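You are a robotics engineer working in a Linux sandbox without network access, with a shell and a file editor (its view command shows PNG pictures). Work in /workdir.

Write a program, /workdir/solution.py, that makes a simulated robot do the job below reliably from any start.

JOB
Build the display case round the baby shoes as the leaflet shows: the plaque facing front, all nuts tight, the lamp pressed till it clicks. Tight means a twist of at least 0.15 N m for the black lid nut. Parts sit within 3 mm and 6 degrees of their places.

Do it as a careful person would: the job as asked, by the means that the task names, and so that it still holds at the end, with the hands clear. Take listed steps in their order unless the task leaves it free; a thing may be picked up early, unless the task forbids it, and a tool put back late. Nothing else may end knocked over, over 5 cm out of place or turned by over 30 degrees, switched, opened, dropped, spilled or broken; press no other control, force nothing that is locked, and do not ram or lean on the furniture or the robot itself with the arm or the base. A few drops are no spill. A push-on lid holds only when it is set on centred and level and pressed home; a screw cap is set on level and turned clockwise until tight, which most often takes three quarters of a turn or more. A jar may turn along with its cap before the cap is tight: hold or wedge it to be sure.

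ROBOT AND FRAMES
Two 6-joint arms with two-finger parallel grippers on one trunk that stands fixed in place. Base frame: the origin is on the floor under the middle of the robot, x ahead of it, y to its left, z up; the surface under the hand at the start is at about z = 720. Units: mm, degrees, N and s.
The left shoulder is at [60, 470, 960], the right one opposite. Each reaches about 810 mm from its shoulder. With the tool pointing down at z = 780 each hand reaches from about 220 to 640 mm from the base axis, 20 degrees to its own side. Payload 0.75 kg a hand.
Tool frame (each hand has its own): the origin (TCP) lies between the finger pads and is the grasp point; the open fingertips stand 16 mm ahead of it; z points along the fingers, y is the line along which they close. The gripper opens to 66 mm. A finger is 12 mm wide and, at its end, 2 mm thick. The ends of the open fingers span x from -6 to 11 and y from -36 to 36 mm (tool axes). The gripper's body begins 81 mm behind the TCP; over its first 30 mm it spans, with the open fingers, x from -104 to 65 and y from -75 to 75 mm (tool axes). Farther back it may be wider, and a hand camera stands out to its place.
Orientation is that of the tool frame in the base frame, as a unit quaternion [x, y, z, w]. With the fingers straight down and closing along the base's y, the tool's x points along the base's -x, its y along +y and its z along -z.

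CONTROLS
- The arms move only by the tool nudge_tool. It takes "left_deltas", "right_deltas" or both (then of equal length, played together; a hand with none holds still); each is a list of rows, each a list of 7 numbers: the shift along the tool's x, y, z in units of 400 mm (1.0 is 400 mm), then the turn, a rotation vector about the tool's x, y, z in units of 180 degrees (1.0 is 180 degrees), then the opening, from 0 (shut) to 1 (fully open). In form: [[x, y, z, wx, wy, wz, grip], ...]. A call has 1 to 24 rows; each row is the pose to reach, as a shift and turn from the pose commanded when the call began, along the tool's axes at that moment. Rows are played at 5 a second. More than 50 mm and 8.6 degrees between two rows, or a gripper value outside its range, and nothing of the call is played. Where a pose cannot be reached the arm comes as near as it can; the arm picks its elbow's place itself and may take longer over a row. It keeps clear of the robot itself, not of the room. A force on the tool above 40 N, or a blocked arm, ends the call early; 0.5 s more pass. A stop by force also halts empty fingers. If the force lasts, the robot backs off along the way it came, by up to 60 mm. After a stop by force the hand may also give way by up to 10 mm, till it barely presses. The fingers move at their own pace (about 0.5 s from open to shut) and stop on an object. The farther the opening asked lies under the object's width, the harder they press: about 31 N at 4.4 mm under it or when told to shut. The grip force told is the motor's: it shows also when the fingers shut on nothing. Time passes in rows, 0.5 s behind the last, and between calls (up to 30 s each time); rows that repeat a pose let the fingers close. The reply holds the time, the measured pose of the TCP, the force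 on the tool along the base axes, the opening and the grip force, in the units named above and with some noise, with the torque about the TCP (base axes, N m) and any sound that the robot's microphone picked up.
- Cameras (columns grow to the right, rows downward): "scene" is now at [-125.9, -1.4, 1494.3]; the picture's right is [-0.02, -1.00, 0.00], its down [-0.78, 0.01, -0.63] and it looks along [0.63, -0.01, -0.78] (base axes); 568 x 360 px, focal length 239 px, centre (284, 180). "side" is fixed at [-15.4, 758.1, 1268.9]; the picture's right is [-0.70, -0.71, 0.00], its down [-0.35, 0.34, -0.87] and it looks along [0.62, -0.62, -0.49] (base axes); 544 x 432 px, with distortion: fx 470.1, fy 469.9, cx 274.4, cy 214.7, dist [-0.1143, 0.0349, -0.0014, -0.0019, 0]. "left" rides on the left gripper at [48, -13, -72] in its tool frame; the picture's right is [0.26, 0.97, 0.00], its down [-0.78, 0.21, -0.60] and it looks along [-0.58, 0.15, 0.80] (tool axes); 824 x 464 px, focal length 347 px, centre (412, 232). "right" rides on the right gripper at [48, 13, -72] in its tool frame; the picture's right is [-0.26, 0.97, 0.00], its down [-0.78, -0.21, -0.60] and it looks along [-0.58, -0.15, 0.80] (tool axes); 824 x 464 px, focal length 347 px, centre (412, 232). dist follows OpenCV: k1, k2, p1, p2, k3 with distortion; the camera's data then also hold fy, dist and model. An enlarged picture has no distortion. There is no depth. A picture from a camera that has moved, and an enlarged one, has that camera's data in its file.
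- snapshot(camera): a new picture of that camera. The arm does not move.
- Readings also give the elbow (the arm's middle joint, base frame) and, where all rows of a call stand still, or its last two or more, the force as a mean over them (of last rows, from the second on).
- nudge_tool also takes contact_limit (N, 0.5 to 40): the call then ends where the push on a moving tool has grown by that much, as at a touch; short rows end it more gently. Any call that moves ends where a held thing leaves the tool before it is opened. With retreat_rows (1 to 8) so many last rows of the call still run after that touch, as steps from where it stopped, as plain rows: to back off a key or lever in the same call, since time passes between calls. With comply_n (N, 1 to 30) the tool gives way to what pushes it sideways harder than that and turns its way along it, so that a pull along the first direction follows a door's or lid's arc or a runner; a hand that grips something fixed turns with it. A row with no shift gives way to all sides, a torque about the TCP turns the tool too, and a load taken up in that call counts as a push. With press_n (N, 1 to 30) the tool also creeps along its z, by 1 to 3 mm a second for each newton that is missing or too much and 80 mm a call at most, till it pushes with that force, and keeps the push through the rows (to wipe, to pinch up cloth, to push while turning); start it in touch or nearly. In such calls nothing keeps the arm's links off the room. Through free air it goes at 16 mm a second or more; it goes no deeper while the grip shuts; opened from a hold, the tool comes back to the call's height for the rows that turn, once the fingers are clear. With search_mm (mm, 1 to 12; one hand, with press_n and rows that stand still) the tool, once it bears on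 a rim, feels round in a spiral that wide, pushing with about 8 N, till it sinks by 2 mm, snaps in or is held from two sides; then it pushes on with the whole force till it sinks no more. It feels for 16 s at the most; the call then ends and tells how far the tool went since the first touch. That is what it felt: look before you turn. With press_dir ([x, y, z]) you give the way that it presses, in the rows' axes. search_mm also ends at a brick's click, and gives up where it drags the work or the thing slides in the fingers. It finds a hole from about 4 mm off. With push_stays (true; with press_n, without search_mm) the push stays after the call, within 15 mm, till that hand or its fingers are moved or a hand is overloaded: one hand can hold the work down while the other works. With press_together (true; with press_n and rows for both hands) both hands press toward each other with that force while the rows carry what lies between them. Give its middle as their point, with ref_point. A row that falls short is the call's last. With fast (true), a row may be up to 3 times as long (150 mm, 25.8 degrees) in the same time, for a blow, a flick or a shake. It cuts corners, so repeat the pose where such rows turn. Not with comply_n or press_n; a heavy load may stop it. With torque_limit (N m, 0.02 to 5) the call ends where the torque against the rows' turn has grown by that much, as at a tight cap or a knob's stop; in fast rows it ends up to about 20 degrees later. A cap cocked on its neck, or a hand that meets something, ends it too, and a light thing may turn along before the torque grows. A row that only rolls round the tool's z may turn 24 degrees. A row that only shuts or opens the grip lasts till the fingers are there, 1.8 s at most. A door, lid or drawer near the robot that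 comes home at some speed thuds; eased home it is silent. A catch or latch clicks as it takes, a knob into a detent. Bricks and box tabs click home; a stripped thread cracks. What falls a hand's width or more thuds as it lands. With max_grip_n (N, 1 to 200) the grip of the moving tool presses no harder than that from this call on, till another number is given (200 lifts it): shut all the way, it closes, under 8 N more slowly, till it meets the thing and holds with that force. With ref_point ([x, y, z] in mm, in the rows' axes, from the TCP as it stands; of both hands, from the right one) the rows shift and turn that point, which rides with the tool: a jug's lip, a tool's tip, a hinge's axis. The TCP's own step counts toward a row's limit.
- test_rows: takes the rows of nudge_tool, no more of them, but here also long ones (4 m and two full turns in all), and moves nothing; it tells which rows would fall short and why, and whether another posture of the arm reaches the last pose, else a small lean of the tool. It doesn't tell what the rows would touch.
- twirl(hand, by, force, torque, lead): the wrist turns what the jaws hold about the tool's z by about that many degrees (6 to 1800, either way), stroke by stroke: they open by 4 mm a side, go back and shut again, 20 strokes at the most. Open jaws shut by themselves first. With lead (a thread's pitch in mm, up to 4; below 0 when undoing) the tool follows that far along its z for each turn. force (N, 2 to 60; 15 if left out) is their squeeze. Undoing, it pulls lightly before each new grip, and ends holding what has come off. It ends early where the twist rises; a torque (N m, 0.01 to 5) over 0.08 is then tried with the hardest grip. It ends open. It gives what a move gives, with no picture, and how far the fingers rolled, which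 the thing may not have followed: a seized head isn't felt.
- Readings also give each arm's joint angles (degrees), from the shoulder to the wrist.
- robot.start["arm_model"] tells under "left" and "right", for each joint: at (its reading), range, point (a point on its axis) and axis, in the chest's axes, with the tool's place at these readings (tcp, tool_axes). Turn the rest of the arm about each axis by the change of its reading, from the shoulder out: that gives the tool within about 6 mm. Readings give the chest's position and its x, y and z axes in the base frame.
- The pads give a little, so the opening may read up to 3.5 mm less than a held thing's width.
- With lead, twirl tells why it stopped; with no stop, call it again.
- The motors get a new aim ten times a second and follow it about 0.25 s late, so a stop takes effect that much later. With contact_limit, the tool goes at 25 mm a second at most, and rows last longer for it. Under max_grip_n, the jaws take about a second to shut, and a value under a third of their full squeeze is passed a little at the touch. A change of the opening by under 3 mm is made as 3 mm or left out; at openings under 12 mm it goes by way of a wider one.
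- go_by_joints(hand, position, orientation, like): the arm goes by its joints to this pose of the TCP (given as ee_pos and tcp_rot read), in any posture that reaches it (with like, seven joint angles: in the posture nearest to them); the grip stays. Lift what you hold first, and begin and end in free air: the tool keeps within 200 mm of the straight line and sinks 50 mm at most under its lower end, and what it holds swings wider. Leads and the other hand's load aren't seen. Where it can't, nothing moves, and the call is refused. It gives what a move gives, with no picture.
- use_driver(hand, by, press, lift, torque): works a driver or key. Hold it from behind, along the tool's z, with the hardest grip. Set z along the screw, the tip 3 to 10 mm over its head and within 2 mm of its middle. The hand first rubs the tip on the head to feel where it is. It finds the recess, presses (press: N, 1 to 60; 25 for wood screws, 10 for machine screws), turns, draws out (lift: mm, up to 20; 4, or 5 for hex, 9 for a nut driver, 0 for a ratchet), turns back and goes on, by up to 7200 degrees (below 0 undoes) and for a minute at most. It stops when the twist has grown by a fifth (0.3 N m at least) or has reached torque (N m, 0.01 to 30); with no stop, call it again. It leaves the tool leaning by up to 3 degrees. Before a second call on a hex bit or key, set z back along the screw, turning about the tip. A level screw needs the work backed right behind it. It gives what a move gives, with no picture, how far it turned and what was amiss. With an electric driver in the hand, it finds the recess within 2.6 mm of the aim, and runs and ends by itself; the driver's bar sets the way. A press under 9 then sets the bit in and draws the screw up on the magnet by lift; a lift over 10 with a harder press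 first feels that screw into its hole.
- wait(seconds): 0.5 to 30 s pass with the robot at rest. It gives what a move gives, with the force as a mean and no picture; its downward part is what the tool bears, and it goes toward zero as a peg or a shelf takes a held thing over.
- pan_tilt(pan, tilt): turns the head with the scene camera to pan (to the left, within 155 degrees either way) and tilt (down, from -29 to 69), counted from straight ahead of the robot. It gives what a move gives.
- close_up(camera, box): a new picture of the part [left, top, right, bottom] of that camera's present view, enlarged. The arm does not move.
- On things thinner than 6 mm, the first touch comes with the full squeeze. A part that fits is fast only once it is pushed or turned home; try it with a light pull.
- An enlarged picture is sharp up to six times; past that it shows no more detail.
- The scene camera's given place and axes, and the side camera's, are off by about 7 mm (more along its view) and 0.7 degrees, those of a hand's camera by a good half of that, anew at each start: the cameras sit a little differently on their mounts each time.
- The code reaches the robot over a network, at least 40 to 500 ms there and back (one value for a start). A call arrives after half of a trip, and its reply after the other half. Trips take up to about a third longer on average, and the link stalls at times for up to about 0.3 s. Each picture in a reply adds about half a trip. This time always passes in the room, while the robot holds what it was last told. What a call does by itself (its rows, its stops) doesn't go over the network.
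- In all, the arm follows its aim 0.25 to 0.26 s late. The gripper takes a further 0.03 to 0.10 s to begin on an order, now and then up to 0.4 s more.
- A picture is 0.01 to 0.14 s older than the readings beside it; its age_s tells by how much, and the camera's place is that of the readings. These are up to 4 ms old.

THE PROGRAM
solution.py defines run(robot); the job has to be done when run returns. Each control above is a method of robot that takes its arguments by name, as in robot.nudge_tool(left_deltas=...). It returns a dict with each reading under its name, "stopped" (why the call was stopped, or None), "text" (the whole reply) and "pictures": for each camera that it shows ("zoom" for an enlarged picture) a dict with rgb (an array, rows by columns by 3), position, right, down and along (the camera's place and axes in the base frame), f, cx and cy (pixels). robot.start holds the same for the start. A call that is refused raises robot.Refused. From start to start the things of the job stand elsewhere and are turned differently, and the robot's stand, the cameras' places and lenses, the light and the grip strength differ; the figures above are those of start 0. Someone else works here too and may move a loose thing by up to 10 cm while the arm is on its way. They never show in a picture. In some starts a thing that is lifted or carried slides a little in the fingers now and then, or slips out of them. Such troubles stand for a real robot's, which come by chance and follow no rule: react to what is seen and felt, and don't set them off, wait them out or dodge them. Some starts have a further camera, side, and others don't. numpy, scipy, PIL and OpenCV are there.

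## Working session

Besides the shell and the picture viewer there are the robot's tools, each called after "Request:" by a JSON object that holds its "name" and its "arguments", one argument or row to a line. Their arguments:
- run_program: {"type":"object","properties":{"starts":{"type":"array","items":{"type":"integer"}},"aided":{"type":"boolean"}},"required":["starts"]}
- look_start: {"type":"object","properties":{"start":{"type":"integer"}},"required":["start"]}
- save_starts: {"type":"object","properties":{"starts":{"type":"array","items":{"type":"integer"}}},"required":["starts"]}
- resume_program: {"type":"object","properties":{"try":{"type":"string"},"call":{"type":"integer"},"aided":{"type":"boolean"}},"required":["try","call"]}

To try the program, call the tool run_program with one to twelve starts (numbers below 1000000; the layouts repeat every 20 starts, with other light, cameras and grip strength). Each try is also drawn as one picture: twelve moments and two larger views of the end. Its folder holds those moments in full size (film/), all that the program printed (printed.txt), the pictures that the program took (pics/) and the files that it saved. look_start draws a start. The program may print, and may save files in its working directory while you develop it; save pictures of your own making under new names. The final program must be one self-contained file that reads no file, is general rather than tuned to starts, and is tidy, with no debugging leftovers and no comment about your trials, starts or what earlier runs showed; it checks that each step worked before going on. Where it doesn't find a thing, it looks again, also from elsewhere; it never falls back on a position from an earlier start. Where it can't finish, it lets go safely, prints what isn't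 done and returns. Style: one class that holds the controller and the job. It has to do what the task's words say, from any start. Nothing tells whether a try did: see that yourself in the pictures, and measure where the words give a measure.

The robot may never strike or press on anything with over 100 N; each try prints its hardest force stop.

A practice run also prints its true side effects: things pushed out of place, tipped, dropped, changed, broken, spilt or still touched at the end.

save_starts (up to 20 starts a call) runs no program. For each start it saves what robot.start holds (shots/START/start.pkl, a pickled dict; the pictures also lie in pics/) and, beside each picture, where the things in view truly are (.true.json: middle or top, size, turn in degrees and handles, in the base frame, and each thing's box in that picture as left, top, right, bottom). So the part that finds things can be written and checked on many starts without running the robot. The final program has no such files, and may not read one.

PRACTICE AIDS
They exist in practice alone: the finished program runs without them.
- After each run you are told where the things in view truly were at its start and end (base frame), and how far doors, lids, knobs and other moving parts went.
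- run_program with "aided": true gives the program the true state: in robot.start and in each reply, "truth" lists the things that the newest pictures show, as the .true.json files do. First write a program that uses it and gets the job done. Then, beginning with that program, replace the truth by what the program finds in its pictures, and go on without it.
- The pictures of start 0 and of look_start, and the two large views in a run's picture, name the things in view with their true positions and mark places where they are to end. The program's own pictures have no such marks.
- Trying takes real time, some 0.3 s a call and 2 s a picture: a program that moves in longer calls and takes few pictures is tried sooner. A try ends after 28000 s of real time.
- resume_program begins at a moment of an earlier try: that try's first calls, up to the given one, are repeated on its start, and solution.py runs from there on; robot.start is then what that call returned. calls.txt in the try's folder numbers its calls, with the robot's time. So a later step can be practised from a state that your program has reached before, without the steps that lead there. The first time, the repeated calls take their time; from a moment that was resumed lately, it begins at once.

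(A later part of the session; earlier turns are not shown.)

```bash
cd /workdir && cat src/d_views.py src/e_parts.py
```

```text
# ---------------------------------------------------------------- pictures

def as_view(picture):
    left, _, right = np.linalg.svd(np.array([picture['right'], picture['down'], picture['along']], float).T)
    return Record(image=picture['rgb'], f=picture['f'], centre=np.array([picture['cx'], picture['cy']]) - 0.5,
                  pose=frame(picture['position'], left @ right))


def pixels_of(view, points):
    return project(view, apply(inverse(view.pose), points))


def mosaic(whole, tiles):
    """One finer picture, made from a camera's whole view and enlarged parts of it."""
    def lens(view):
        return np.array([[view.f, 0, view.centre[0]], [0, view.f, view.centre[1]], [0, 0, 1]]) @ view.pose[:3, :3].T

    zoom = tiles[0].f / whole.f
    fine = Record(f=tiles[0].f, centre=(whole.centre + 0.5) * zoom - 0.5, pose=whole.pose)
    size = tuple(int(side * zoom) for side in whole.image.shape[1::-1])
    coarse = cv2.warpPerspective(whole.image, lens(fine) @ np.linalg.inv(lens(whole)), size, flags=cv2.INTER_CUBIC)
    fine.image = coarse.copy()
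    for tile in tiles:
        warp = lens(fine) @ np.linalg.inv(lens(tile))
        part = cv2.warpPerspective(tile.image, warp, size, flags=cv2.INTER_CUBIC, borderMode=cv2.BORDER_REPLICATE)
        inside = cv2.warpPerspective(np.ones(tile.image.shape[:2], np.uint8), warp, size, flags=cv2.INTER_NEAREST) > 0
        fine.image[inside] = np.clip(part[inside] * (coarse[inside].mean(0) / part[inside].mean(0)), 0, 255)
    return fine


def edge_map(view, scale):
    """The view shrunk by this scale, with the direction of each pixel's colour slope in place of its colour."""
    small = cv2.resize(view.image, None, fx=scale, fy=scale, interpolation=cv2.INTER_AREA)
    small = cv2.GaussianBlur(np.log(small.astype(np.float32) + 20), (0, 0), 0.8)
    slopes = np.dstack([cv2.Sobel(small, cv2.CV_32F, *order, scale=1 / 8) for order in ((1, 0), (0, 1))])
    slopes /= np.sqrt(np.sum(slopes ** 2, 2, keepdims=True) + 0.04 ** 2)
    return Record(image=slopes, f=view.f * scale, centre=(view.centre + 0.5) * scale - 0.5, pose=view.pose)


def likely_poses(view, model, grain, area, height, yaws, count, taken=NOTHING):
    """Upright poses at which the model's edges meet the picture's, best first.

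    They lie within area (least and greatest x and y), but not where the solids taken stand.
    """
    low, high = np.array(area, float)
    distance = np.linalg.norm(np.r_[(low + high) / 2, height] - view.pose[:3, 3])
    slopes = edge_map(view, min(1.0, distance / view.f / grain * 1.5))
    to_camera, limit = inverse(view.pose), np.array(slopes.image.shape[1::-1]) - 1
    cells = np.ceil((high - low) / (distance / 3)).astype(int)
    size = (high - low) / cells
    offsets = np.array(np.meshgrid(*[np.arange(-side / 2, side / 2, grain) for side in size], [0.0])).reshape(3, -1).T
    moves = (offsets @ to_camera[:3, :3].T).astype(np.float32)
    extent = np.ptp(model[:, :3], axis=0).max() * slopes.f / distance
    random, found = np.random.default_rng(0), []
    for cell in np.ndindex(*cells):
        middle, free = low + size * (np.array(cell) + 0.5), np.ones(len(moves), bool)
        for corner, sides in zip(taken[:, 0, :2], taken[:, 1:3, :2] - taken[:, :1, :2]):
            shares = (middle + offsets[:, :2] - corner) @ np.linalg.pinv(sides)
            free &= np.any((shares < 0) | (shares > 1), 1)
        for yaw in yaws:
            pose = shift(*middle, height) @ spin(Z, yaw)
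            samples = visible_samples(slopes, model, to_camera @ pose, NOTHING, max(extent / 20, 1.5), whole=True)
            tones = np.where(samples.tones.any(1, keepdims=True), unit(samples.tones), BRIGHT)
            wanted = (samples.normals[:, :, None] * tones[:, None]).reshape(-1, 6).astype(np.float32)
            points = apply(to_camera @ pose, samples.points).astype(np.float32)
            chosen, order = np.flatnonzero(free), random.permutation(len(points))
            for some, keep in ((order[:14], len(moves) // 25 + 1), (order, 10 * count)):
                pixels = np.clip(np.rint(project(slopes, points[some] + moves[chosen, None])), 0, limit).astype(int)
                answer = np.einsum('ijk,jk->ij', slopes.image[pixels[..., 1], pixels[..., 0]], wanted[some])
                answer = np.where(samples.tones[some].any(1), answer, np.abs(answer) - 0.1)
                score = answer @ samples.weights[some] / max(samples.weights[some].sum(), 1e-6)
                best = np.argsort(-score)[:keep]
                chosen, score = chosen[best], score[best]
            found.append(np.c_[score, middle + offsets[chosen, :2], np.full(len(score), yaw)])
    found, poses = np.vstack(found), []
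    while len(poses) < count and len(found):
        _, x, y, yaw = found[found[:, 0].argmax()]
        poses.append(shift(x, y, height) @ spin(Z, yaw))
        found = found[np.hypot(found[:, 1] - x, found[:, 2] - y) > 4 * grain]
    return poses


# ---------------------------------------------------------------- the kit

TABLE, MAT_HEIGHT, BASE_HEIGHT, MAT_SIZE = 720.0, 10.0, 20.0, np.array([291.0, 829.5])
RODS = [(70, -105), (70, 105), (-70, -105), (-70, 105)]
ROD_TOP, POST_TOP, LID_THICKNESS, RING_TOP = 92.0, 76.0, 5.0, 17.0
MIRROR = np.array([1, -1, 1])


def kind(name, model, solids, period, grain=2.5, **more):
    """A kind of thing. Its frame lies in the middle of its foot, and it looks the same after a turn by period.

    stand is what it is delivered in, raised its foot's height over the mat there, and faint the least contrast of its edges.
    holds are the points where the pads may take it, turns the directions of the hand round it, width what they then span.
    """
    usual = dict(stand=None, stand_solids=NOTHING, raised=0.0, faint=4.0, clear=False, tumbles=False, good=0.45,
                 turns=(0, 180), steepest=55, grasps=None)
    return Record(name=name, model=model, solids=np.vstack(solids), period=period, grain=grain, **{**usual, **more})


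def base_kind():
    side = np.array([[0, -45.0], [17.1, -33.6], [24.1, -16.2], [27.05, 10.9], [20.1, 75.6], [15.6, 86.2], [0, 96.7]])
    sole = np.vstack([side, side[-2:0:-1] * [-1, 1]])
    model = [prism(rectangle(170, 240), -BASE_HEIGHT, 0, REDDISH)[:8], rim(sole + [32, 0], 0, DARK), rim(sole - [32, 0], 0, DARK),
             rim(rectangle(25.6, 25.6, 28, -71), 0), rim(rectangle(5.2, 41.2, -36, -71), 0, BRIGHT)]
    for x, y in RODS:
        model += [rim(rectangle(21.2, 21.2, x, y), 0), prism(circle(2.7, x, y), 5, 76)[48:], prism(circle(3, x, y), 79, 90)[48:]]
    solids = [block((170, 240, BASE_HEIGHT), low=-BASE_HEIGHT)] + [block((4, 4, ROD_TOP), x, y) for x, y in RODS]
    return kind('base', np.vstack(model), solids, 360, 6.0, raised=BASE_HEIGHT)


def shoe_kind():
    skin = np.array([[-64, 0, 10], [-62, 11, 12], [-51, 18.5, 13], [-23, 19.3, 9], [25.7, 23.8, 11], [41, 22.1, 12],
                     [53.5, 17.2, 13], [62.3, 8.8, 16], [65.1, 0, 16.5], [-63.1, 0, 45.5], [-59.7, 8.2, 45.2], [-50, 15, 39.4],
                     [-24.7, 15.8, 37.4], [-8.5, 14.3, 40.7], [39, 18.5, 23.6], [54.3, 10.8, 23.6]])
    collar = np.array([[-14.8, 0, 44.6], [-11.9, 10.1, 43.3], [-23.1, 12.8, 37.8], [-36.1, 13.2, 35.4], [-49.1, 11.2, 40.5],
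                       [-56.9, 6, 44.4], [-59.5, 0, 45]])
    badge = np.array([[-15.5, 19.1, 12.9], [9, 21.6, 13.6], [14.3, 20.7, 25.6], [16.8, 15.1, 33.1], [-7, 14.7, 41.2],
                      [-14.1, 19.7, 20.5], [-15.5, 19.1, 12.9]])
    outward = unit([0, 1, 0.3])
    model = [rounded(np.vstack([skin, skin[skin[:, 1] > 0] * MIRROR]), BRIGHT),
             border(np.vstack([collar, (collar * MIRROR)[-2::-1]]), Z, DARK),
             border(badge[::-1], outward, DARK), border(badge * MIRROR, outward * MIRROR, DARK)]
    solids = [block((128, 45, 23)), wedge((-64, 40, -21, 21, 23), (-63, -5, -14, 14, 45))]
    return kind('shoe', np.vstack(model), solids, 360, 4.0, holds=[(x, 0, 14) for x in (0, -15, 15, -30, 30)], width=43.0, good=0.35)


def post_kind():
    quarter = np.array([(10, 2.75), (10, 10), (2.75, 10), (2.75, 5.8), (-2.75, 5.8)])
    outline = np.vstack([quarter @ np.linalg.matrix_power([[0, 1], [-1, 0]], k) for k in range(4)])
    model = [prism(outline, 0, 81, weight=2.5)[:20], rim(circle(3.6, sides=12), 81, BRIGHT, 2.5), prism(rectangle(20, 20), 0, 81)[4:]]
    for out in (X, Y, -X, -Y):
        for across in (2.75, -2.75):
            ends = 10 * out + across * np.cross(Z, out) + np.outer([0, 81], Z)
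            model.append(border(ends[::int(np.sign(across))], out, DARK))
    return kind('post', np.vstack(model), [block((20, 20, 81))], 90, 2.0, holds=[(0, 0, 55), (0, 0, 70)],
                turns=range(0, 360, 45), width=20.0)


def pane_kind(name, length, tone):
    clear = not tone.any()
    blocks = [(x, y) for y in (-6, 6) for x in (-45, 45)]
    rack = np.vstack([prism(rectangle(13, 8, x, y), 0, 17, YELLOWISH)[:4] for x, y in blocks])
    holds = [(x, 0, 57) for x in (0, -15, 15, -30, 30, -45, 45, -60, 60) if abs(x) < length / 2 - 15]
    return kind(name, prism(rectangle(length, 4), 0, 75, tone, clear), [block((length, 4, 75))], 180, 3.0 if clear else 5.0,
                stand=rack if clear else None, stand_solids=np.vstack([block((13, 8, 17), x, y) for x, y in blocks]),
                faint=2.0 if clear else 4.0, clear=clear, good=0.3 if clear else 0.45, holds=holds, width=4.0)


def lid_kind():
    ring = [prism(circle(23.9, sides=32), LID_THICKNESS, RING_TOP, BRIGHT, weight=2.0)[:32],
            rim(circle(19.4, sides=32), RING_TOP, BRIGHT, 2.0)]
    plate = [prism(rectangle(170, 240), 0, LID_THICKNESS, ANY, True)[:8]]
    holes = [patch(circle(4.2, x, y, 12), z, ANY) for x, y in RODS for z in (0, LID_THICKNESS)]
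    return kind('lid', np.vstack(ring + plate + holes), [block((170, 240, LID_THICKNESS)), block((40, 40, RING_TOP))], 180, 2.0,
                faint=2.0, clear=True, good=0.3, raised=12.0, mark=np.vstack(ring), holds=[(0, 0, 12.5)], turns=range(0, 360, 15),
                width=47.8, steepest=35)


BASE, SHOE, POST, LID = base_kind(), shoe_kind(), post_kind(), lid_kind()
MAT = kind('mat', patch(rectangle(*MAT_SIZE), 0, -YELLOWISH), [block((*MAT_SIZE, MAT_HEIGHT), low=-MAT_HEIGHT)], 180, good=0.3)
SHORT_PANE, LONG_PANE = pane_kind('short pane', 127, ANY), pane_kind('long pane', 197, ANY)
PANEL = pane_kind('green panel', 197, GREENISH)
PLAQUE = kind('plaque', prism(rectangle(40, 4), 0, 32, YELLOWISH), [block((40, 4, 32))], 360, 2.0,
              stand=prism(rectangle(54, 24), 0, 8, YELLOWISH)[:8], stand_solids=block((54, 24, 8)), holds=[(x, 0, 21) for x in (0, -10, 10)], width=4.0)
CUBE = kind('cube', prism(rectangle(24, 24), 0, 24, REDDISH), [block((24, 24, 24))], 90, holds=[(0, 0, 17)],
            turns=range(0, 360, 90), width=24.0, tumbles=True)
NUT = kind('nut', np.vstack([prism(circle(10.6), 0, 11, DARK), rim(circle(3.2, sides=12), 11, BRIGHT)]), [block((19, 19, 11))], 0,
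           holds=[(0, 0, 7.5)], turns=range(0, 360, 15), width=21.2, tumbles=True)
LAMP = kind('lamp', np.vstack([prism(circle(19.1), 0, 21, BRIGHT), patch(circle(6, sides=12), 23.3, DARK, 2.0)]),
            [block((34, 34, 23.3))], 0, 3.0, holds=[(0, 0, 15)], turns=range(0, 360, 15), width=38.2, tumbles=True)
KIT = [(SHOE, 2), (PANEL, 1), (LID, 1), (POST, 4), (LONG_PANE, 1), (SHORT_PANE, 2), (PLAQUE, 1), (LAMP, 1), (NUT, 4), (CUBE, 1)]
TABLE_TOP = block((2000, 3000, 30), 1190, low=TABLE - 30)
LEAFLET = wedge((205, 400, -400, 400, -30), (330, 400, -400, 400, 240))


def place(sort, x, y, z, yaw, depth):
    """Where a part belongs in the base's frame, and how far it slides in from where it first meets the case."""
    seats = np.array([shift(x, y, z) @ spin(Z, yaw + turn) for turn in range(0, 360, sort.period or 15)])
    return Record(kind=sort, seats=seats, depth=depth, thing=None)


def leaflet_steps():
    return [[place(SHOE, x, 26, -3.5, -90, 3.5) for x in (32, -32)],
            [place(PLAQUE, -36, -71, -6, -90, 6), place(CUBE, 28, -71, -7, 0, 7)],
            [place(POST, x, y, -5, 0, ROD_TOP + 5) for x, y in RODS],
            [place(PANEL, 70, 0, 0, 90, POST_TOP), place(SHORT_PANE, 0, 105, 0, 0, POST_TOP),
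             place(SHORT_PANE, 0, -105, 0, 0, POST_TOP), place(LONG_PANE, -70, 0, 0, 90, POST_TOP)],
            [place(LID, 0, 0, POST_TOP, 0, ROD_TOP - POST_TOP)],
            [place(NUT, x, y, POST_TOP + LID_THICKNESS, 0, 11) for x, y in RODS],
            [place(LAMP, 0, 0, POST_TOP + LID_THICKNESS, 0, RING_TOP - LID_THICKNESS)]]


def grasps_of(sort):
    """The tool poses, in the thing's frame, at which the hand may take it, and what speaks against each."""
    if sort.grasps is not None:
        return sort.grasps
    poses, costs = [], []
    for hold, turn, tilt in itertools.product(np.array(sort.holds, float), sort.turns, range(-sort.steepest, sort.steepest + 1, 5)):
        rise = 5.3 * np.cos(tilt * DEG) + 6.5 * np.sin(abs(tilt) * DEG) - 5.3
        poses.append(frame(hold + rise * Z) @ spin(Z, turn) @ spin(Y, -tilt) @ DOWN @ frame(-PAD))
        costs.append((tilt / 28) ** 2 + max(tilt, 0) / 40 + np.sum((hold - sort.holds[0]) ** 2) / 700
                     + 2.0 * (sort is POST and turn % 90 > 0))
    sort.grasps = np.array(poses), np.array(costs)
    return sort.grasps
```

```bash
cd /workdir && cat src/f_filter.py src/g_motion.py
```

```text
# ---------------------------------------------------------------- the robot at work

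class DisplayCase:
    """The controller and the job."""

    def __init__(self, robot):
        self.robot = robot
        self.nodes, self.doubt = [], np.zeros((0, 0))
        self.things, self.stands = [], []
        self.base = self.mat = self.head = None
        self.arms = [self.new_arm('left', 1), self.new_arm('right', -1)]
        self.steps = leaflet_steps()

    def new_arm(self, name, side):
        arm = Record(name=name, side=side, shoulder=np.array([60.0, 470.0 * side, 960.0]), seats=[], joints=None, held=None,
                     command=None, in_step=False, parked_next=False, opening=OPEN, trim=np.zeros((2, 6)), parked=False, calibrated=False)
        for link, errors in zip([frame(arm.shoulder)] + LINKS[1:], SEAT_ERRORS):
            arm.seats.append(self.admit(node(arm.seats[-1] if arm.seats else None, link), errors))
        arm.tool = self.admit(node(arm.seats[-1], shift()), POSTURE_ERROR)
        arm.grip = self.admit(node(arm.tool, frame(PAD)), np.zeros(6))
        self.take_readings(arm, self.robot.start)
        mount = inverse(forward(arm.shoulder, arm.joints)) @ as_view(self.robot.start['pictures'][name]).pose
        arm.camera = self.admit(node(arm.tool, mount, name=name), [3, 3, 4, 0.4, 0.4, 0.4])
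        return arm

    # ------------------------------------------------------------ the filter

    def admit(self, item, errors):
        """Takes a node into the filter, or starts it anew, with these standard errors."""
        if item.slot is None:
            item.slot = slice(len(self.doubt), len(self.doubt) + 6)
            self.nodes.append(item)
            self.doubt = np.pad(self.doubt, (0, 6))
        self.doubt[item.slot] = self.doubt[:, item.slot] = 0
        self.loosen(item, errors)
        return item

    def loosen(self, item, errors):
        self.doubt[item.slot, item.slot] += np.diag(np.square(errors))

    def slopes(self, camera, thing):
        """How the thing's pose, as the camera sees it, follows the errors of all nodes."""
        slopes, to_thing = np.zeros((6, len(self.doubt))), inverse(where(thing))
        for sign, end in ((1, thing), (-1, camera)):
            for item, pose in chain(end):
                if item.slot is not None:
                    slopes[:, item.slot] += sign * carried_over(to_thing @ pose)
        return slopes

    def sight(self, view, thing, model=None):
        """Fits a thing to a picture, starting from what the filter expects."""
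        sort, to_camera = thing.kind, inverse(where(view.camera))
        model = sort.model if model is None else model
        start, slopes = to_camera @ where(thing), self.slopes(view.camera, thing)
        roughness, ray = 0.35 / np.ptp(model[:, :3], axis=0).max(), inverse(start)[:3, 3]
        prior = slopes @ self.doubt @ slopes.T + np.diag([0.15] * 3 + [roughness / DEG] * 3) ** 2
        prior[:3, :3] += np.outer(ray, ray) * roughness ** 2
        solids = np.vstack([self.obstacles(thing if thing is not self.base else None, opaque=True)]
                           + [self.arm_solids(arm, arm.camera is not view.camera) for arm in self.arms if thing.parent is not arm.tool])
        fit = fit_edges(view, model, start, prior, apply(to_camera, solids), sort.faint)
        fit.slopes, fit.prior, fit.good = slopes, prior, fit.match > sort.good and fit.support > 8
        return fit

    def gain(self, fit):
        return self.doubt @ fit.slopes.T @ np.linalg.inv(fit.prior)

    def believe(self, fit):
        gain = self.gain(fit)
        change = gain @ fit.step
        self.doubt += np.diag((0.03 * change) ** 2) - gain @ (fit.prior - fit.doubt) @ gain.T
        self.doubt = (self.doubt + self.doubt.T) / 2
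        for item in self.nodes:
            item.pose = nudged(item.pose, change[item.slot])

    def observe(self, view, thing, loose=None, errors=None, model=None):
        """Corrects the filter by a thing in a picture; tells whether it was there.

        The node loose may have shifted by about errors, which is believed only where it fits the picture clearly better.
        """
        fit = self.sight(view, thing, model)
        if loose is not None and fit.match < 0.8:
            before = self.doubt.copy()
            self.loosen(loose, errors)
            other = self.sight(view, thing, model)
            if other.good and other.support > 1.15 * fit.support + 3:
                fit = other
            else:
                self.doubt = before
        if fit.good:
            self.believe(fit)
        return fit.good

    # ------------------------------------------------------------ what stands in the room

    def obstacles(self, without=None, opaque=False):
        """The solids of all things but one; with opaque only those that can hide something."""
        solids = [NOTHING]
        for thing in self.things:
            if thing is not without and not (opaque and (thing.kind.clear or thing is self.mat)):
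                solids.append(apply(where(thing), thing.kind.solids))
        if not opaque:
            solids += self.stands + [TABLE_TOP, apply(where(self.base), LEAFLET)]
        return np.vstack(solids)

    def arm_solids(self, arm, whole):
        solids = apply(where(arm.tool), hand_solids(arm.gap, -arm.side))
        forearm = apply(where(arm.seats[2]), block((70, 70, FOREARM + 60), low=-30))
        return np.vstack([solids, forearm]) if whole else solids[:4]

    def snapshot(self, camera, box=None):
        reply = self.robot.snapshot(camera=camera.name) if box is None else self.robot.close_up(camera=camera.name, box=box)
        view = as_view(reply['pictures'][camera.name if box is None else 'zoom'])
        view.camera = camera
        return view

    def overview(self):
        """A fine picture of the whole table from the head, with the arms out of the way."""
        for arm in self.arms:
            self.park(arm)
        if self.head is None:
            self.robot.pan_tilt(pan=0, tilt=52)
        whole = self.snapshot(self.head or node(None, shift(), name='scene'))
        if self.head is None:
            whole.camera.pose = whole.pose
            self.head = self.admit(whole.camera, [7, 7, 10, 0.7, 0.7, 0.7])
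        size = np.array(whole.image.shape[1::-1], float)
        tile = size * whole.f / 1000
        corners = np.clip(pixels_of(whole, [[215, 640, TABLE], [215, -640, TABLE], [720, 0, TABLE + 90]]), 1, size - 1)
        low, high = corners.min(0), corners.max(0)
        starts = [np.linspace(low[k], high[k] - tile[k], int(np.ceil((high[k] - low[k]) / tile[k]))) for k in (0, 1)]
        view = mosaic(whole, [self.snapshot(self.head, np.r_[corner, corner + tile].tolist()) for corner in itertools.product(*starts)])
        view.camera = self.head
        return view

    def stances(self, sort, pose, eye):
        """How a thing may truly stand that looks from the eye as if it stood upright on the mat at this pose."""
        half = sort.solids[..., 2].max() / 2
        middle, mat = pose[:3, 3] + half * Z, where(self.mat)

        def at_height(height, turn):
            return frame(eye + (middle - eye) * (height - eye[2]) / (middle[2] - eye[2]), turn[:3, :3]) @ shift(z=-half)

        spot = apply(inverse(mat), middle)[:2]
        margins = MAT_SIZE / 2 - np.abs(spot)
        levels = [level for level, possible in ((MAT_HEIGHT, margins.min() > -8), (0, margins.min() < -4)) if possible]
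        poses = [at_height(TABLE + level + sort.raised + half, pose @ spin(Z, turn))
                 for level in levels for turn in (range(0, 180, 12) if sort is LID else [0])]
        stances = [(pose, [5, 5, 0.4, 0.3, 0.3, 4]) for pose in poses]
        if sort.tumbles and -sort.width - 6 < margins.min() < 10:
            rim_axis = np.cross(Z, mat[:3, margins.argmin()]) * np.sign(spot[margins.argmin()])
            for lean, upright in itertools.product((20, 38), (pose, mat)):
                height = TABLE + sort.width / 2 * np.sin(lean * DEG) + half * np.cos(lean * DEG)
                stances.append((at_height(height, spin(rim_axis, lean) @ upright), [4, 4, 2, 7, 7, 7]))
        return stances

    def find(self, view, things, area):
        """Looks for loose things of one kind in a picture; returns those it did not find."""
        sort, missing = things[0].kind, list(things)
        model = sort.model if sort.stand is None else np.vstack([sort.model, sort.stand])
        mark = sort.mark if sort is LID else sort.stand if sort.clear else model
        period = {'lid': 0, 'plaque': 180}.get(sort.name, sort.period)
        stride = min(15.0, 2.4 * sort.grain / np.ptp(mark[:, :2], axis=0).max() / DEG)
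        square, every = np.arange(0, max(period, 1), 90), np.arange(0, max(period, 1), stride)
        view.pose, height = where(view.camera), TABLE + MAT_HEIGHT + sort.raised
        self.things = [other for other in self.things if not any(other is thing for thing in things)]
        for thing in things:
            thing.parent = None
        for yaws in [every] if len(every) < 8 else [square, every]:
            options, trial = [], missing[0]
            for pose in likely_poses(view, mark, sort.grain, area, height, yaws + yaw_of(where(self.base)),
                                     2 * len(missing) + (4 if sort.width > 30 else 10), self.standing()):
                for trial.pose, errors in self.stances(sort, pose, view.pose[:3, 3]):
                    if self.has_room(trial):
                        fit = self.sight(view, self.admit(trial, errors), model)
                        options.append((fit.match, nudged(trial.pose, self.gain(fit)[trial.slot] @ fit.step), errors))
            for match, pose, errors in sorted(options, key=lambda option: -option[0]):
                missing[0].pose = pose
                fit = self.sight(view, self.admit(missing[0], errors), model) if match > 0.55 and self.has_room(missing[0]) else None
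                if fit is not None and fit.match > 0.55:
                    self.believe(fit)
                    self.things.append(missing.pop(0))
                    if not missing:
                        return []
        return missing

    def standing(self):
        solids = [apply(where(thing), thing.kind.solids) for thing in self.things if thing is not self.mat]
        return np.vstack(solids + [apply(where(self.base), LEAFLET)])

    def has_room(self, thing):
        """Whether a thing could stand there beside those that are known."""
        return clearance(apply(where(thing), thing.kind.solids), self.standing()) > 0

    def survey(self):
        """Finds the base, the mat and all parts."""
        view = self.overview()
        self.base, fits = node(None, shift(), kind=BASE), []
        for pose in likely_poses(view, BASE.model, BASE.grain, [(250, -350), (700, 350)], TABLE + MAT_HEIGHT + BASE_HEIGHT,
                                 np.arange(0, 360, 6), 3):
            self.base.pose = pose
            fits.append((self.sight(view, self.admit(self.base, [8, 8, 0.1, 0.03, 0.03, 4])), pose))
        fit, self.base.pose = max(fits, key=lambda entry: entry[0].match)
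        if not fit.good:
            raise RuntimeError('the base is not in sight')
        self.believe(fit)
        self.things.append(self.base)
        self.mat = self.admit(node(None, where(self.base) @ shift(33.5, 0, -BASE_HEIGHT), kind=MAT), [6, 6, 0.1, 0.03, 0.03, 1])
        self.observe(view, self.mat)
        self.things.append(self.mat)
        corners = apply(where(self.mat), MAT.solids[0])[:, :2]
        self.area = [np.maximum(corners.min(0) - 110, [195, -680]), corners.max(0) + [40, 110]]
        self.lost = []
        for sort, count in KIT:
            self.lost += self.find(view, [node(None, shift(), kind=sort) for _ in range(count)], self.area)
        self.stands = [apply(where(thing), thing.kind.stand_solids) for thing in self.things]

    # ------------------------------------------------------------ moving an arm

    def take_readings(self, arm, reply):
        read = frame(reply[arm.name + '_ee_pos'], Rotation.from_quat(reply[arm.name + '_tcp_rot']).as_matrix())
        joints = backward(arm.shoulder, read)
        if arm.joints is not None:
            kept = np.exp(-np.linalg.norm(joints - arm.joints) / 40)
            arm.tool.pose = nudged(shift(), kept * step_between(shift(), arm.tool.pose))
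            self.doubt[arm.tool.slot] *= kept
            self.doubt[:, arm.tool.slot] *= kept
            self.loosen(arm.tool, POSTURE_ERROR * np.sqrt(1 - kept ** 2))
        arm.joints, arm.gap, arm.reply = joints, reply[arm.name + '_finger_gap'], reply
        for seat, axis, angle in zip(arm.seats, JOINT_AXES, joints):
            seat.turn = spin(axis, angle)

    def joints_for(self, arm, pose):
        """The joint readings at which the tool truly has this pose."""
        joints = backward(arm.shoulder, pose)
        for _ in range(3):
            true = np.eye(4)
            for seat, axis, angle in zip(arm.seats, JOINT_AXES, joints):
                true = true @ seat.pose @ spin(axis, angle)
            joints = backward(arm.shoulder, forward(arm.shoulder, joints) @ inverse(true @ arm.seats[6].pose @ arm.tool.pose) @ pose)
        return joints

    def aim_for(self, arm, joints, sense):
        """The pose to command so that the joints, coming in this sense, come to rest at these angles."""
        trim = (arm.trim[0] * (1 - sense) + arm.trim[1] * (1 + sense)) / 2
        return forward(arm.shoulder, joints - sag(joints) + sense * FRICTION_BAND - trim)

    def send(self, arm, aims, **options):
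        """Plays commanded poses as rows."""
        rows = [(step_between(arm.command, aim) / [400, 400, 400, 180, 180, 180]).tolist() + [arm.opening / OPEN] for aim in aims]
        reply = self.robot.nudge_tool(**{arm.name + '_deltas': rows}, **options)
        self.take_readings(arm, reply)
        arm.command, arm.parked = aims[-1], False
        if reply['stopped'] or 'press_n' in options:
            arm.command, arm.in_step = self.aim_for(arm, arm.joints, np.zeros(6)), False
        return reply

    def follow(self, arm, poses, learn=True, **options):
        """Takes the tool through true poses, one for each row; in free air it learns from how far it ends off the last."""
        aims, joints = [arm.command], arm.joints
        for pose in poses:
            joints, before = self.joints_for(arm, pose), joints
            sense = np.clip((joints - before) / 0.04, -1, 1)
            last, step = aims[-1], step_between(aims[-1], self.aim_for(arm, joints, sense))
            pieces = int(max(np.linalg.norm(step[:3]) / 49, np.linalg.norm(step[3:]) / 8.4)) + 1
            aims += [nudged(last, step * (k + 1) / pieces) for k in range(pieces)]
        for first in range(1, len(aims), 20):
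            reply = self.send(arm, aims[first:first + 20], **options)
            if reply['stopped']:
                return reply
        if learn and arm.in_step:
            arm.trim += 0.6 * np.clip(arm.joints - joints, -1.5, 1.5) * np.array([3 - sense, 3 + sense]) / 4
        return reply

    def line(self, start, end, pace):
        """Poses along a straight line, slower towards its end."""
        step = step_between(start, end)
        count = int(max(np.linalg.norm(step[:3]) / pace, np.linalg.norm(step[3:]) / 7)) + 2
        shares = np.minimum(np.arange(1, count + 1) / (count - 0.7), 1)
        return [nudged(start, step * share) for share in shares]

    def move(self, arm, *goals, pace=30.0, **options):
        poses = [where(arm.tool)]
        for goal in goals:
            poses += self.line(poses[-1], goal, pace)
        return self.follow(arm, poses[1:], **options)

    def miss(self, arm, goal):
        return step_between(goal, where(arm.tool))

    def jump(self, arm, pose):
        """Goes by the joints, after which the commanded pose is known again."""
        aim = self.aim_for(arm, self.joints_for(arm, pose), np.zeros(6))
        self.take_readings(arm, self.robot.go_by_joints(hand=arm.name, position=aim[:3, 3].tolist(),
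                                                        orientation=Rotation.from_matrix(aim[:3, :3]).as_quat().tolist()))
        arm.command, arm.in_step = aim, True

    def set_opening(self, arm, opening, **options):
        arm.opening = float(np.clip(opening, 0, OPEN))
        return self.send(arm, [arm.command] * 2, **options)

    def load_solids(self, arm):
        """The gripper and what it holds, in the tool's frame."""
        load = NOTHING if arm.held is None else apply(arm.grip.pose @ arm.held.pose, arm.held.kind.solids)
        return np.vstack([hand_solids(max(arm.gap, arm.opening), -arm.side), load])

    def within_reach(self, arm, pose):
        """The pose, drawn towards the shoulder as far as it has to be."""
        wrist = wrist_of(pose) - where(arm.seats[0])[:3, 3]
        share = np.sqrt(max(REACH ** 2 - wrist[2] ** 2, 0)) / np.linalg.norm(wrist[:2])
        return shift(*(wrist[:2] * min(share - 1, 0))) @ pose

    def swing(self, arm, start, end):
        """Poses along a straight line, on which the tool turns the way that its joints allow."""
        first, last = backward(arm.shoulder, start), backward(arm.shoulder, end)
        turn = last - first
        angle = max(np.linalg.norm(step_between(start, end)[3:]), abs(turn[5] - turn[0]))
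        count = int(max(np.linalg.norm(end[:3, 3] - start[:3, 3]) / 36, angle / 7.5)) + 1
        return [self.within_reach(arm, frame(start[:3, 3] + (end[:3, 3] - start[:3, 3]) * share,
                                             forward(arm.shoulder, first + turn * share)[:3, :3]))
                for share in np.arange(1, count + 1) / count]

    def travel(self, arm, goal):
        """Goes to a pose in free air, over the things on the table where they are in the way."""
        for other in self.arms:
            if other is not arm and not arm.parked_next and other.held is None:
                self.park(other)
        solids, obstacles = self.load_solids(arm), self.obstacles(arm.held)
        start, goal = where(arm.tool), self.within_reach(arm, goal)
        room = min(18, *(clearance(apply(pose, solids), obstacles, 25) - 1 for pose in (start, goal)))
        for rise in range(0, 220, 20):
            level = min(start[2, 3], goal[2, 3]) + rise
            ends = [self.within_reach(arm, shift(z=max(level - pose[2, 3], 0)) @ pose) for pose in (start, goal)]
            across = self.swing(arm, *ends)
            if all(clearance(apply(pose, solids), obstacles, 25) > room for pose in across):
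                break
        poses = self.line(start, ends[0], 30) if ends[0][2, 3] > start[2, 3] + 1 else []
        if not arm.in_step:
            if poses:
                self.follow(arm, poses)
            self.jump(arm, ends[0])
            poses = []
        arm.trim *= 0.7
        reply = self.follow(arm, poses + across + self.line(ends[1], goal, 30))
        if reply['stopped']:
            raise RuntimeError(f'the {arm.name} arm was stopped on its way: {reply["stopped"]}')

    def park(self, arm):
        pose = shift(300, 520 * arm.side, 1020) @ DOWN
        if not arm.parked:
            if self.base is None:
                self.jump(arm, pose)
            else:
                arm.parked_next = True
                self.travel(arm, pose)
            arm.parked, arm.parked_next = True, False
```

```bash
cd /workdir && cat src/h_plan.py src/i_skills.py dev/log.py dev/r1.py dev/fake.py
```

```text
    # ------------------------------------------------------------ choosing hand and grasp

    def strain(self, arm, poses):
        """What speaks against these tool poses: infinite out of the arm's range, and growing near its end."""
        shoulder = where(arm.seats[0])[:3, 3]
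        flat = poses.reshape(-1, 4, 4)
        joints, stretch = backward(shoulder, flat), np.linalg.norm(wrist_of(flat) - shoulder, axis=1)
        spare = np.minimum(joints - JOINT_RANGES[:, 0], JOINT_RANGES[:, 1] - joints).min(1)
        cost = np.clip((stretch - REACH + 30) / 30, 0, None) ** 2 * 0.6 + np.clip(1 - spare / 12, 0, None) + np.abs(joints[:, 5]) / 600
        return np.where((stretch < REACH) & (spare > 0), cost, np.inf).reshape(poses.shape[:-2])

    def crowding(self, arm, poses, opening, obstacles, own=NOTHING):
        """What speaks against the gripper at these poses; own is a thing that only the fingers may come near."""
        hand, fingers, body = hand_solids(opening, -arm.side), np.inf, np.inf
        for pose in poses:
            solids = apply(pose, hand)
            fingers = min(fingers, clearance(solids[:4], obstacles))
            body = min(body, clearance(solids[4:], np.vstack([obstacles, own])))
            if fingers < 0.8 or body < 4:
                return np.inf
        return max(0, 1 - fingers / 7) * 1.5 + (1 - body / 15)

    def taking(self, arm, thing):
        """The hand's ways to take a thing where it stands: the strain of each grasp, and a function for its crowding."""
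        sort, obstacles, at = thing.kind, self.obstacles(thing), where(thing)
        grasps, costs = grasps_of(sort)
        picks, own = at @ grasps, apply(at, sort.solids)

        @functools.cache
        def crowding(index):
            poses = [picks[index], picks[index] @ shift(z=-35)]
            return min((self.crowding(arm, poses, opening, obstacles, own) + cost, opening)
                       for opening, cost in ((min(sort.width + 20, OPEN), 0), (sort.width + 11, 0.7)))

        return costs / 2 + np.maximum(self.strain(arm, picks), self.strain(arm, shift(z=25) @ picks)), crowding

    def setting(self, arm, thing, spot):
        """The same for setting it down at a place, for each grasp and seat."""
        grasps, costs = grasps_of(thing.kind)
        sets, obstacles = (where(self.base) @ spot.seats) @ grasps[:, None], self.obstacles(thing)

        def crowding(index, seat):
            return self.crowding(arm, [sets[index, seat], sets[index, seat] @ shift(z=-30)], thing.kind.width + 6, obstacles)

        return costs[:, None] / 2 + np.maximum(self.strain(arm, sets), self.strain(arm, shift(z=spot.depth + 12) @ sets)), crowding

    def direct_plan(self, arm, thing, spot, limit):
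        """The best way for one hand to bring a thing to a place, if it costs less than limit."""
        (take, at_take), (put, at_put), best = self.taking(arm, thing), self.setting(arm, thing, spot), None
        total = take[:, None] + put
        for index, seat in zip(*np.unravel_index(np.argsort(total, axis=None)[:600], total.shape)):
            if total[index, seat] >= limit:
                break
            cost = total[index, seat] + at_take(index)[0]
            cost += at_put(index, seat) if cost < limit else 0
            if cost < limit:
                limit, best = cost, Record(cost=cost, thing=thing, arm=arm, grasp=grasps_of(thing.kind)[0][index],
                                           opening=at_take(index)[1], spot=spot, seat=spot.seats[seat], passing=None)
        return best

    def passing_plan(self, giver, taker, thing, spot, limit):
        """The best way to take a thing with one hand and pass it to the other."""
        (take, at_take), (put, at_put) = self.taking(giver, thing), self.setting(taker, thing, spot)
        grasps, width = grasps_of(thing.kind)[0], thing.kind.width
        if min(take) + put.min() + 2 >= limit:
            return None
        take = np.array([cost + at_take(index)[0] if cost < limit else np.inf for index, cost in enumerate(take)])
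        for index, seat in np.argwhere(put < limit):
            put[index, seat] += at_put(index, seat)
        bodies = grasps[:, :3, 3] - 110 * grasps[:, :3, 2]
        total = np.where(np.linalg.norm(bodies[:, None] - bodies, axis=2) > 125, take[:, None] + put.min(1) + 2, np.inf)
        middle = frame(-np.mean(thing.kind.holds, 0))
        meetings = np.array([shift(x, y, 905) @ spin(Z, yaw) @ spin(Y, pitch) @ middle for x in (330, 380) for y in (-70, 0, 70)
                             for yaw in (-110, -90, -70, 70, 90, 110) for pitch in (-20, 0, 20)])
        for first, second in zip(*np.unravel_index(np.argsort(total, axis=None)[:1500], total.shape)):
            if total[first, second] >= limit:
                break
            giving, taking = ([apply(grasps[index] @ shift(z=-back), hand_solids(min(width + 20, OPEN), -arm.side)) for back in (0, 40)]
                              for index, arm in ((first, giver), (second, taker)))
            if clearance(giving[0], np.vstack(taking)) > 12 and clearance(giving[1], taking[0]) > 12:
                strain = sum(self.strain(arm, meetings @ grasps[index] @ shift(z=-back))
                             for index, arm in ((first, giver), (second, taker)) for back in (0, 60))
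                strain += np.abs(meetings[:, 2, 0])
                if np.isfinite(strain.min()):
                    passing = Record(arm=taker, grasp=grasps[second], meeting=meetings[strain.argmin()])
                    return Record(cost=total[first, second], thing=thing, arm=giver, grasp=grasps[first], opening=at_take(first)[1],
                                  spot=spot, seat=spot.seats[put[second].argmin()], passing=passing)
        return None

    def relay_plan(self, giver, taker, thing, spot, limit):
        """The best way to set a thing down on the mat where the other hand can fetch it."""
        if self.taking(giver, thing)[0].min() + self.setting(taker, thing, spot)[0].min() + 2.5 >= limit:
            return None
        obstacles, to_base, best = self.obstacles(thing), inverse(where(self.base)), None
        room = block((thing.kind.width + 50, thing.kind.width + 50, 10), low=3)
        spots = [where(self.mat) @ shift(x, y) for x in range(-120, 121, 24) for y in range(-384, 385, 24)]
        spots.sort(key=lambda pose: max(np.linalg.norm(pose[:2, 3] - arm.shoulder[:2]) for arm in self.arms))
        spots = itertools.islice((pose for pose in spots if clearance(apply(pose, room), obstacles) > 0), 0, 5, 2)
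        home = thing.pose
        for pose, yaw in itertools.product(spots, range(0, thing.kind.period or 1, 30)):
            thing.pose = pose @ spin(Z, yaw)
            onward = self.direct_plan(taker, thing, spot, limit - 2.5)
            thing.pose = home
            if onward is not None:
                stop = place(thing.kind, *apply(to_base, pose[:3, 3]), yaw, 0)
                first = self.direct_plan(giver, thing, stop, limit - 2.5 - onward.cost)
                if first is not None:
                    first.cost += 2.5 + onward.cost
                    limit, best = first.cost, first
        return best

    def plan(self, things, spot):
        """The best way to get one of these things to a place, or None."""
        best = None
        for planner, hands in ((self.direct_plan, 1), (self.relay_plan if spot.kind.tumbles else self.passing_plan, 2)):
            for thing, arms in itertools.product(things, itertools.permutations(self.arms, hands)):
                best = planner(*arms, thing, spot, 25.0 if best is None else best.cost) or best
        return best

    # ------------------------------------------------------------ skills

    def calibrate(self, arm):
        """Measures the camera against the fingers, and the arm against the base."""
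        if arm.calibrated:
            return
        fingers = node(arm.tool, shift(), kind=kind('fingers', finger_edges(OPEN), [NOTHING], 360))
        toward = unit(np.r_[where(self.base)[:2, 3] - arm.shoulder[:2], 0])
        heading, seen = np.arctan2(toward[1], toward[0]) / DEG, 0
        for back, height, yaw, tilt, opening in ((170, 190, 0, 0, OPEN), (90, 150, 50, -5, 40), (20, 170, 150, -25, 24), (110, 150, -55, 10, OPEN)):
            yaw = heading + yaw * arm.side
            arm.opening = opening
            self.travel(arm, frame(where(self.base)[:3, 3] - back * toward + height * Z) @ spin(Z, yaw) @ spin(Y, -tilt) @ DOWN)
            view = self.snapshot(arm.camera)
            self.observe(view, fingers, model=finger_edges(arm.gap))
            seen += self.observe(view, self.base)
        if seen < 2:
            raise RuntimeError(f'the {arm.name} hand does not see the base')
        arm.calibrated = True

    def look(self, arm, *things):
        """Takes a picture with the hand's camera; tells for each thing whether it was there."""
        view = self.snapshot(arm.camera)
        self.observe(view, self.base, self.base, [3, 3, 0, 0, 0, 1.5])
        return [self.observe(view, thing, arm.grip, [3, 0.3, 3, 1, 6, 1]) if thing is arm.held
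                else self.observe(view, thing, thing, [4, 4, 1, 2, 2, 6]) for thing in things]

    def settle(self, arm, goal, tolerance=1.0, tries=2):
        for _ in range(tries):
            if np.linalg.norm(self.miss(arm, goal)[:3]) > tolerance:
                self.follow(arm, [goal])

    def reach_for(self, arm, thing, grasp, opening, distances):
        """Brings the open fingers round a thing, looking at it from these distances on the way."""
        arm.opening = OPEN if thing.parent is None else opening
        self.travel(arm, where(thing) @ grasp @ shift(z=-distances[0]))
        for distance in distances[1:] + (None,):
            if not self.look(arm, thing)[0]:
                return False
            arm.opening = opening
            if distance is not None:
                self.move(arm, where(thing) @ grasp @ shift(z=-distance), pace=20)
        goal = where(thing) @ grasp
        self.move(arm, goal @ shift(z=-7), pace=14)
        self.move(arm, goal, pace=8)
        self.settle(arm, goal, 1.3, 1)
        return True

    def close_on(self, arm, thing, grasp):
        """Shuts the fingers; tells whether they hold the thing."""
        self.set_opening(arm, 0)
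        in_hand = inverse(where(arm.tool)) @ where(thing)
        width = thing.kind.width
        if not max(width * 0.85 - 3.5, 0.8) < arm.gap < width * 1.45 + 2:
            return False
        thing.parent, thing.pose = arm.grip, frame(-PAD) @ inverse(grasp)
        off = step_between(shift(), frame(-PAD) @ in_hand @ grasp @ frame(PAD))
        arm.grip.pose = nudged(frame(PAD), off * [1, 0, 1, 0, 1, 0])
        self.admit(thing, np.zeros(6))
        self.admit(arm.grip, [1.0, 0.4, 1.0, 1.0, 2.0, 1.0 if thing.kind.period else 0.1])
        arm.held = thing
        return True

    def holds(self, arm):
        return arm.gap > max(arm.held.kind.width * 0.7 - 3.5, 0.8)

    def in_hand(self, arm):
        """The tool's pose in the frame of the thing that it holds."""
        return inverse(arm.grip.pose @ arm.held.pose)

    def let_go(self, arm, parent, errors):
        thing, arm.held = arm.held, None
        thing.parent, thing.pose = parent, inverse(where(parent)) @ where(thing)
        self.admit(thing, errors)

    def pick(self, plan):
        arm, thing = plan.arm, plan.thing
        self.calibrate(arm)
        above = thing.kind.solids[..., 2].max() - plan.grasp[2, 3] + 28
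        if not self.reach_for(arm, thing, plan.grasp, plan.opening, (above + 45, above)):
            raise RuntimeError(f'the {thing.kind.name} is not where it was')
        if not self.close_on(arm, thing, plan.grasp):
            raise RuntimeError(f'the fingers missed the {thing.kind.name}')
        self.move(arm, self.within_reach(arm, shift(z=35) @ where(arm.tool)), pace=10)
        self.look(arm, thing)

    def pass_on(self, giver, passing):
        taker, thing = passing.arm, giver.held
        self.travel(giver, passing.meeting @ self.in_hand(giver))
        self.look(giver, thing)
        opening = min(thing.kind.width + 20, OPEN)
        if not self.reach_for(taker, thing, passing.grasp, opening, (60, 35)) or not self.close_on(taker, thing, passing.grasp):
            raise RuntimeError(f'the {thing.kind.name} was not passed on')
        giver.held = None
        self.set_opening(giver, opening)
        self.move(giver, self.within_reach(giver, where(giver.tool) @ shift(z=-60)), pace=20)
        self.park(giver)
        self.look(taker, thing)

    def over(self, arm, seat, height):
        """The tool's pose when the thing that it holds is at this height over its seat."""
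        return where(self.base) @ shift(z=height) @ seat @ self.in_hand(arm)

    def offset(self, thing, seat):
        """The step from a seat to where the thing is, in the base's axes."""
        upright = frame(seat[:3, 3])
        return step_between(where(self.base) @ upright, where(thing) @ inverse(seat) @ upright)

    def press(self, arm, force, rows=2, **options):
        """Pushes straight down."""
        down = -where(arm.tool)[2, :3]
        return self.send(arm, [arm.command] * rows, press_n=force, press_dir=down.tolist(), **options)

    def insert(self, arm, spot, seat):
        thing = arm.held
        self.travel(arm, self.over(arm, seat, spot.depth + 30))
        self.look(arm, thing)
        self.move(arm, self.within_reach(arm, self.over(arm, seat, spot.depth + 11)), pace=8)
        self.look(arm, thing)
        self.move(arm, self.over(arm, seat, spot.depth + 6), pace=8)
        self.move(arm, self.over(arm, seat, spot.depth + 3), pace=8)
        self.settle(arm, self.over(arm, seat, spot.depth + 2.5), 0.9)
        self.note('before', self.offset(thing, seat))
        if spot.depth > 4:
            self.press(arm, 8, search_mm=3)
        else:
            self.move(arm, self.over(arm, seat, -5), pace=3, learn=False)
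        self.note('after', self.offset(thing, seat))
        if spot.depth > 10 and 3 < self.offset(thing, seat)[2] < spot.depth - 3:
            self.move(arm, self.over(arm, seat, -8), pace=8, learn=False)
            self.note('down', self.offset(thing, seat))
        self.look(arm, thing)
        self.note('seen', self.offset(thing, seat))

    def release(self, arm, seat):
        thing = arm.held
        self.set_opening(arm, arm.gap + 9)
        self.let_go(arm, self.base, [1.5, 1.5, 1.5, 1.5, 1.5, 2])
        above = thing.kind.solids[..., 2].max() - (inverse(where(thing)) @ where(arm.tool))[2, 3] + 36
        self.move(arm, self.within_reach(arm, where(arm.tool) @ shift(z=-above)), pace=14, learn=False)
        self.set_opening(arm, max(arm.opening, 40))
        self.look(arm, thing)
        self.note('released', self.offset(thing, seat))

    # ------------------------------------------------------------ the job

    def fill(self, spot):
        while spot.thing is None:
            plan = self.plan([thing for thing in self.things if thing.kind is spot.kind and thing.parent is None], spot)
            if plan is None:
                raise RuntimeError(f'no way to bring a {spot.kind.name} to its place')
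            arm = plan.arm
            if plan.passing is not None:
                self.calibrate(plan.passing.arm)
            self.pick(plan)
            if plan.passing is not None:
                self.pass_on(arm, plan.passing)
                arm = plan.passing.arm
            self.insert(arm, plan.spot, plan.seat)
            self.release(arm, plan.seat)
            if plan.spot is spot:
                spot.thing = plan.thing
            else:
                plan.thing.parent, plan.thing.pose = None, where(plan.thing)
import pickle,time,os,traceback
np.set_printoptions(precision=1,suppress=True,linewidth=220)
class Spy:
    def __init__(s,robot,job): s.r,s.job,s.n,s.t=robot,job,0,0; s.start=robot.start; s.Refused=robot.Refused
    def __getattr__(s,name):
        def call(**kw):
            r=getattr(s.r,name)(**kw); s.n+=1; s.t=r.get('time_s',s.t)
            extra={k:v for k,v in kw.items() if k not in('left_deltas','right_deltas','position','orientation','press_dir','camera','box')}
            if name not in('snapshot','close_up'):
                txt=' | '.join(l for l in r['text'].splitlines() if l.strip() and not l.startswith(('time_s','left_','right_','chest','head pan')))
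                if r['stopped'] or 'press_n' in kw or name=='twirl' or 'sound' in r['text'].lower() or 'torque_limit' in kw: s.job.note('   CALL',name,extra,'stopped',r['stopped'],txt[:500])
            return r
        return call
class Dev(DisplayCase):
    def __init__(s,robot):
        s.f=open('log.txt','w'); os.makedirs('ov',exist_ok=True); s.robot=Spy(robot,s); s.cur=None; s.kept=[]
        super().__init__(s.robot)
    def note(s,*a):
        print(f'[{s.robot.n} t{s.robot.t:.0f}]',*[np.round(x,2) if isinstance(x,(float,np.floating)) else x for x in a],file=s.f,flush=True)
    def snapshot(s,camera,box=None):
        v=super().snapshot(camera,box); v.n=s.robot.n; return v
    def sight(s,view,thing,model=None):
        f=super().sight(view,thing,model); f.view,f.thing,f.model=view,thing,thing.kind.model if model is None else model; s.last=f; return f
    def believe(s,fit): s.last=fit; super().believe(fit)
    def observe(s,view,thing,loose=None,errors=None,model=None):
        start=inverse(where(view.camera))@where(thing)
        ok=super().observe(view,thing,loose,errors,model); f=s.last
        s.note('     see',view.camera.name,thing.kind.name,'ok' if ok else 'NO',f'm{f.match:.2f} n{f.shown:.0f}',f.step,'sd',np.sqrt(np.diag(f.doubt)))
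        if hasattr(view,'n'):
            to=inverse(where(view.camera))
            solids=apply(to,np.vstack([s.obstacles(thing if thing is not s.base else None,True)]+[s.arm_solids(a,a.camera is not view.camera) for a in s.arms if thing.parent is not a.tool]))
            if s.cur is None or s.cur[0] is not view: s.cur=(view,np.ascontiguousarray(view.image[...,::-1]))
            im=s.cur[1]
            for u in visible_samples(view,f.model,f.pose,solids,5).pixels.round().astype(int): im[u[1]:u[1]+2,u[0]:u[0]+2]=((0,255,0) if thing is s.base else (255,255,0)) if ok else (0,0,255)
            cv2.putText(im,str(view.n),(4,20),0,.7,(255,0,255),2); cv2.imwrite(f'ov/{view.n:04d}.jpg',im,[1,85])
            s.kept.append(dict(n=view.n,f=view.f,centre=view.centre,name=thing.kind.name,start=start,prior=f.prior,pose=f.pose,ok=ok,match=f.match,solids=solids.astype(np.float32),held=any(a.held is thing for a in s.arms),cam=view.camera.name,gap=[a.gap for a in s.arms],tool=[to@where(a.tool) for a in s.arms]))
        return ok
    def plan(s,things,spot):
        p=super().plan(things,spot)
        if p: s.note('PLAN',spot.kind.name,spot.seats[0][:3,3],p.arm.name,'tilt',-np.degrees(np.arcsin(p.grasp[2,0])),'hold',apply(p.grasp,PAD),'cost',p.cost,'pass' if p.passing else '', 'relay' if p.spot is not spot else '')
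        return p
    def close_on(s,arm,thing,grasp):
        m=s.miss(arm,where(thing)@grasp); ok=super().close_on(arm,thing,grasp); s.note('  close miss',m,'gap',arm.gap,'force',arm.reply[arm.name+'_grip_force'],ok); return ok
    def finish(s):
        pickle.dump(s.kept,open('kept.pkl','wb')); s.note('END cpu',time.process_time())
def attempt(job,spots):
    job.survey(); job.note('survey lost',[t.kind.name for t in job.lost],'base',where(job.base)[:3,3])
    for spot in spots:
        try: job.fill(spot)
        except Exception as e:
            job.note('FAIL',traceback.format_exc() if not isinstance(e,RuntimeError) else e); print('FAIL',spot.kind.name,e)
            if not isinstance(e,RuntimeError) or any(a.held is not None for a in job.arms): break
    try:
        for a in job.arms: job.park(a)
    finally: job.finish()
def run(robot):
    job=Dev(robot); S=job.steps
    attempt(job,S[0]+S[1]+S[2])
"""Smoke test without the simulator: ideal arm, no pictures."""
import sys,pickle,os
os.makedirs('/tmp/fake',exist_ok=True); os.chdir('/tmp/fake')
exec(compile(open('/workdir/solution.py').read(),'/workdir/solution.py','exec'))
W=open('/workdir/dev/test_plan.py').read(); start=pickle.load(open('/workdir/shots/0/start.pkl','rb'))
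class Fake:
    Refused=ValueError
    def __init__(s):
        s.start=start; s.cmd={h:frame(start[h+'_ee_pos'],Rotation.from_quat(start[h+'_tcp_rot']).as_matrix()) for h in('left','right')}; s.gap=dict(left=66,right=66); s.t=0; s.prev={}
    def rep(s):
        r=dict(time_s=s.t,stopped=None,text='')
        for h,T in s.cmd.items():
            sh=np.array([60,470 if h=='left' else -470,960.]); q=backward(sh,T); T=forward(sh,q+sag(q))
            r.update({h+'_ee_pos':T[:3,3],h+'_tcp_rot':Rotation.from_matrix(T[:3,:3]).as_quat(),h+'_finger_gap':s.gap[h],h+'_grip_force':0,h+'_force':[0,0,0],h+'_torque':[0,0,0]})
        return r
    def nudge_tool(s,**k):
        for h in s.cmd:
            rows=k.get(h+'_deltas')
            if rows:
                assert len(rows)<=24; last=s.cmd[h]
                for r in rows:
                    T=nudged(s.cmd[h],np.array(r[:6])*[400,400,400,180,180,180]); d=step_between(last,T); last=T
                    assert np.linalg.norm(d[:3])<=50 and np.linalg.norm(d[3:])<=8.6 and 0<=r[6]<=1,d
                s.cmd[h]=last; s.gap[h]=r[6]*66 or s.job.want; s.t+=.2*len(rows)+.8
        return s.rep()
    def go_by_joints(s,hand,position,orientation): s.cmd[hand]=frame(position,Rotation.from_quat(orientation).as_matrix()); s.t+=2; return s.rep()
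    def twirl(s,**k): return s.rep()
    def wait(s,**k): return s.rep()
    def snapshot(s,camera): return dict(stopped=None,text='',pictures={camera:start['pictures'][camera]})
    def close_up(s,camera,box): return dict(stopped=None,text='',pictures={'zoom':start['pictures'][camera]})
dx,dy=map(int,sys.argv[1:3])
def survey(j):
    for a in j.arms: j.park(a)
    DC=DisplayCase; g=dict(globals(),DisplayCase=lambda r:j); exec(W[W.index('def world'):W.index('if __name__')],g); g['world'](dx,dy); j.lost=[]
    j.head=j.admit(node(None,as_view(start['pictures']['scene']).pose,name='scene'),np.ones(6))
    for t in j.things: j.admit(t,np.ones(6))
Dev.survey=survey
_f=fit_edges
def fit_edges(view,model,start,doubt,solids,faint,tries=0):
    return Record(step=np.zeros(6),doubt=doubt*.5,pose=start,match=.9,support=50,shown=50,surprise=0)
_c=Dev.close_on
def co(s,arm,thing,grasp): s.want=thing.kind.width; fake.job=s; return _c(s,arm,thing,grasp)
Dev.close_on=co
fake=Fake(); run(fake); os.system('grep -v " see " log.txt | cut -c1-200 | tail -%s'%(sys.argv[3] if len(sys.argv)>3 else 30))
```

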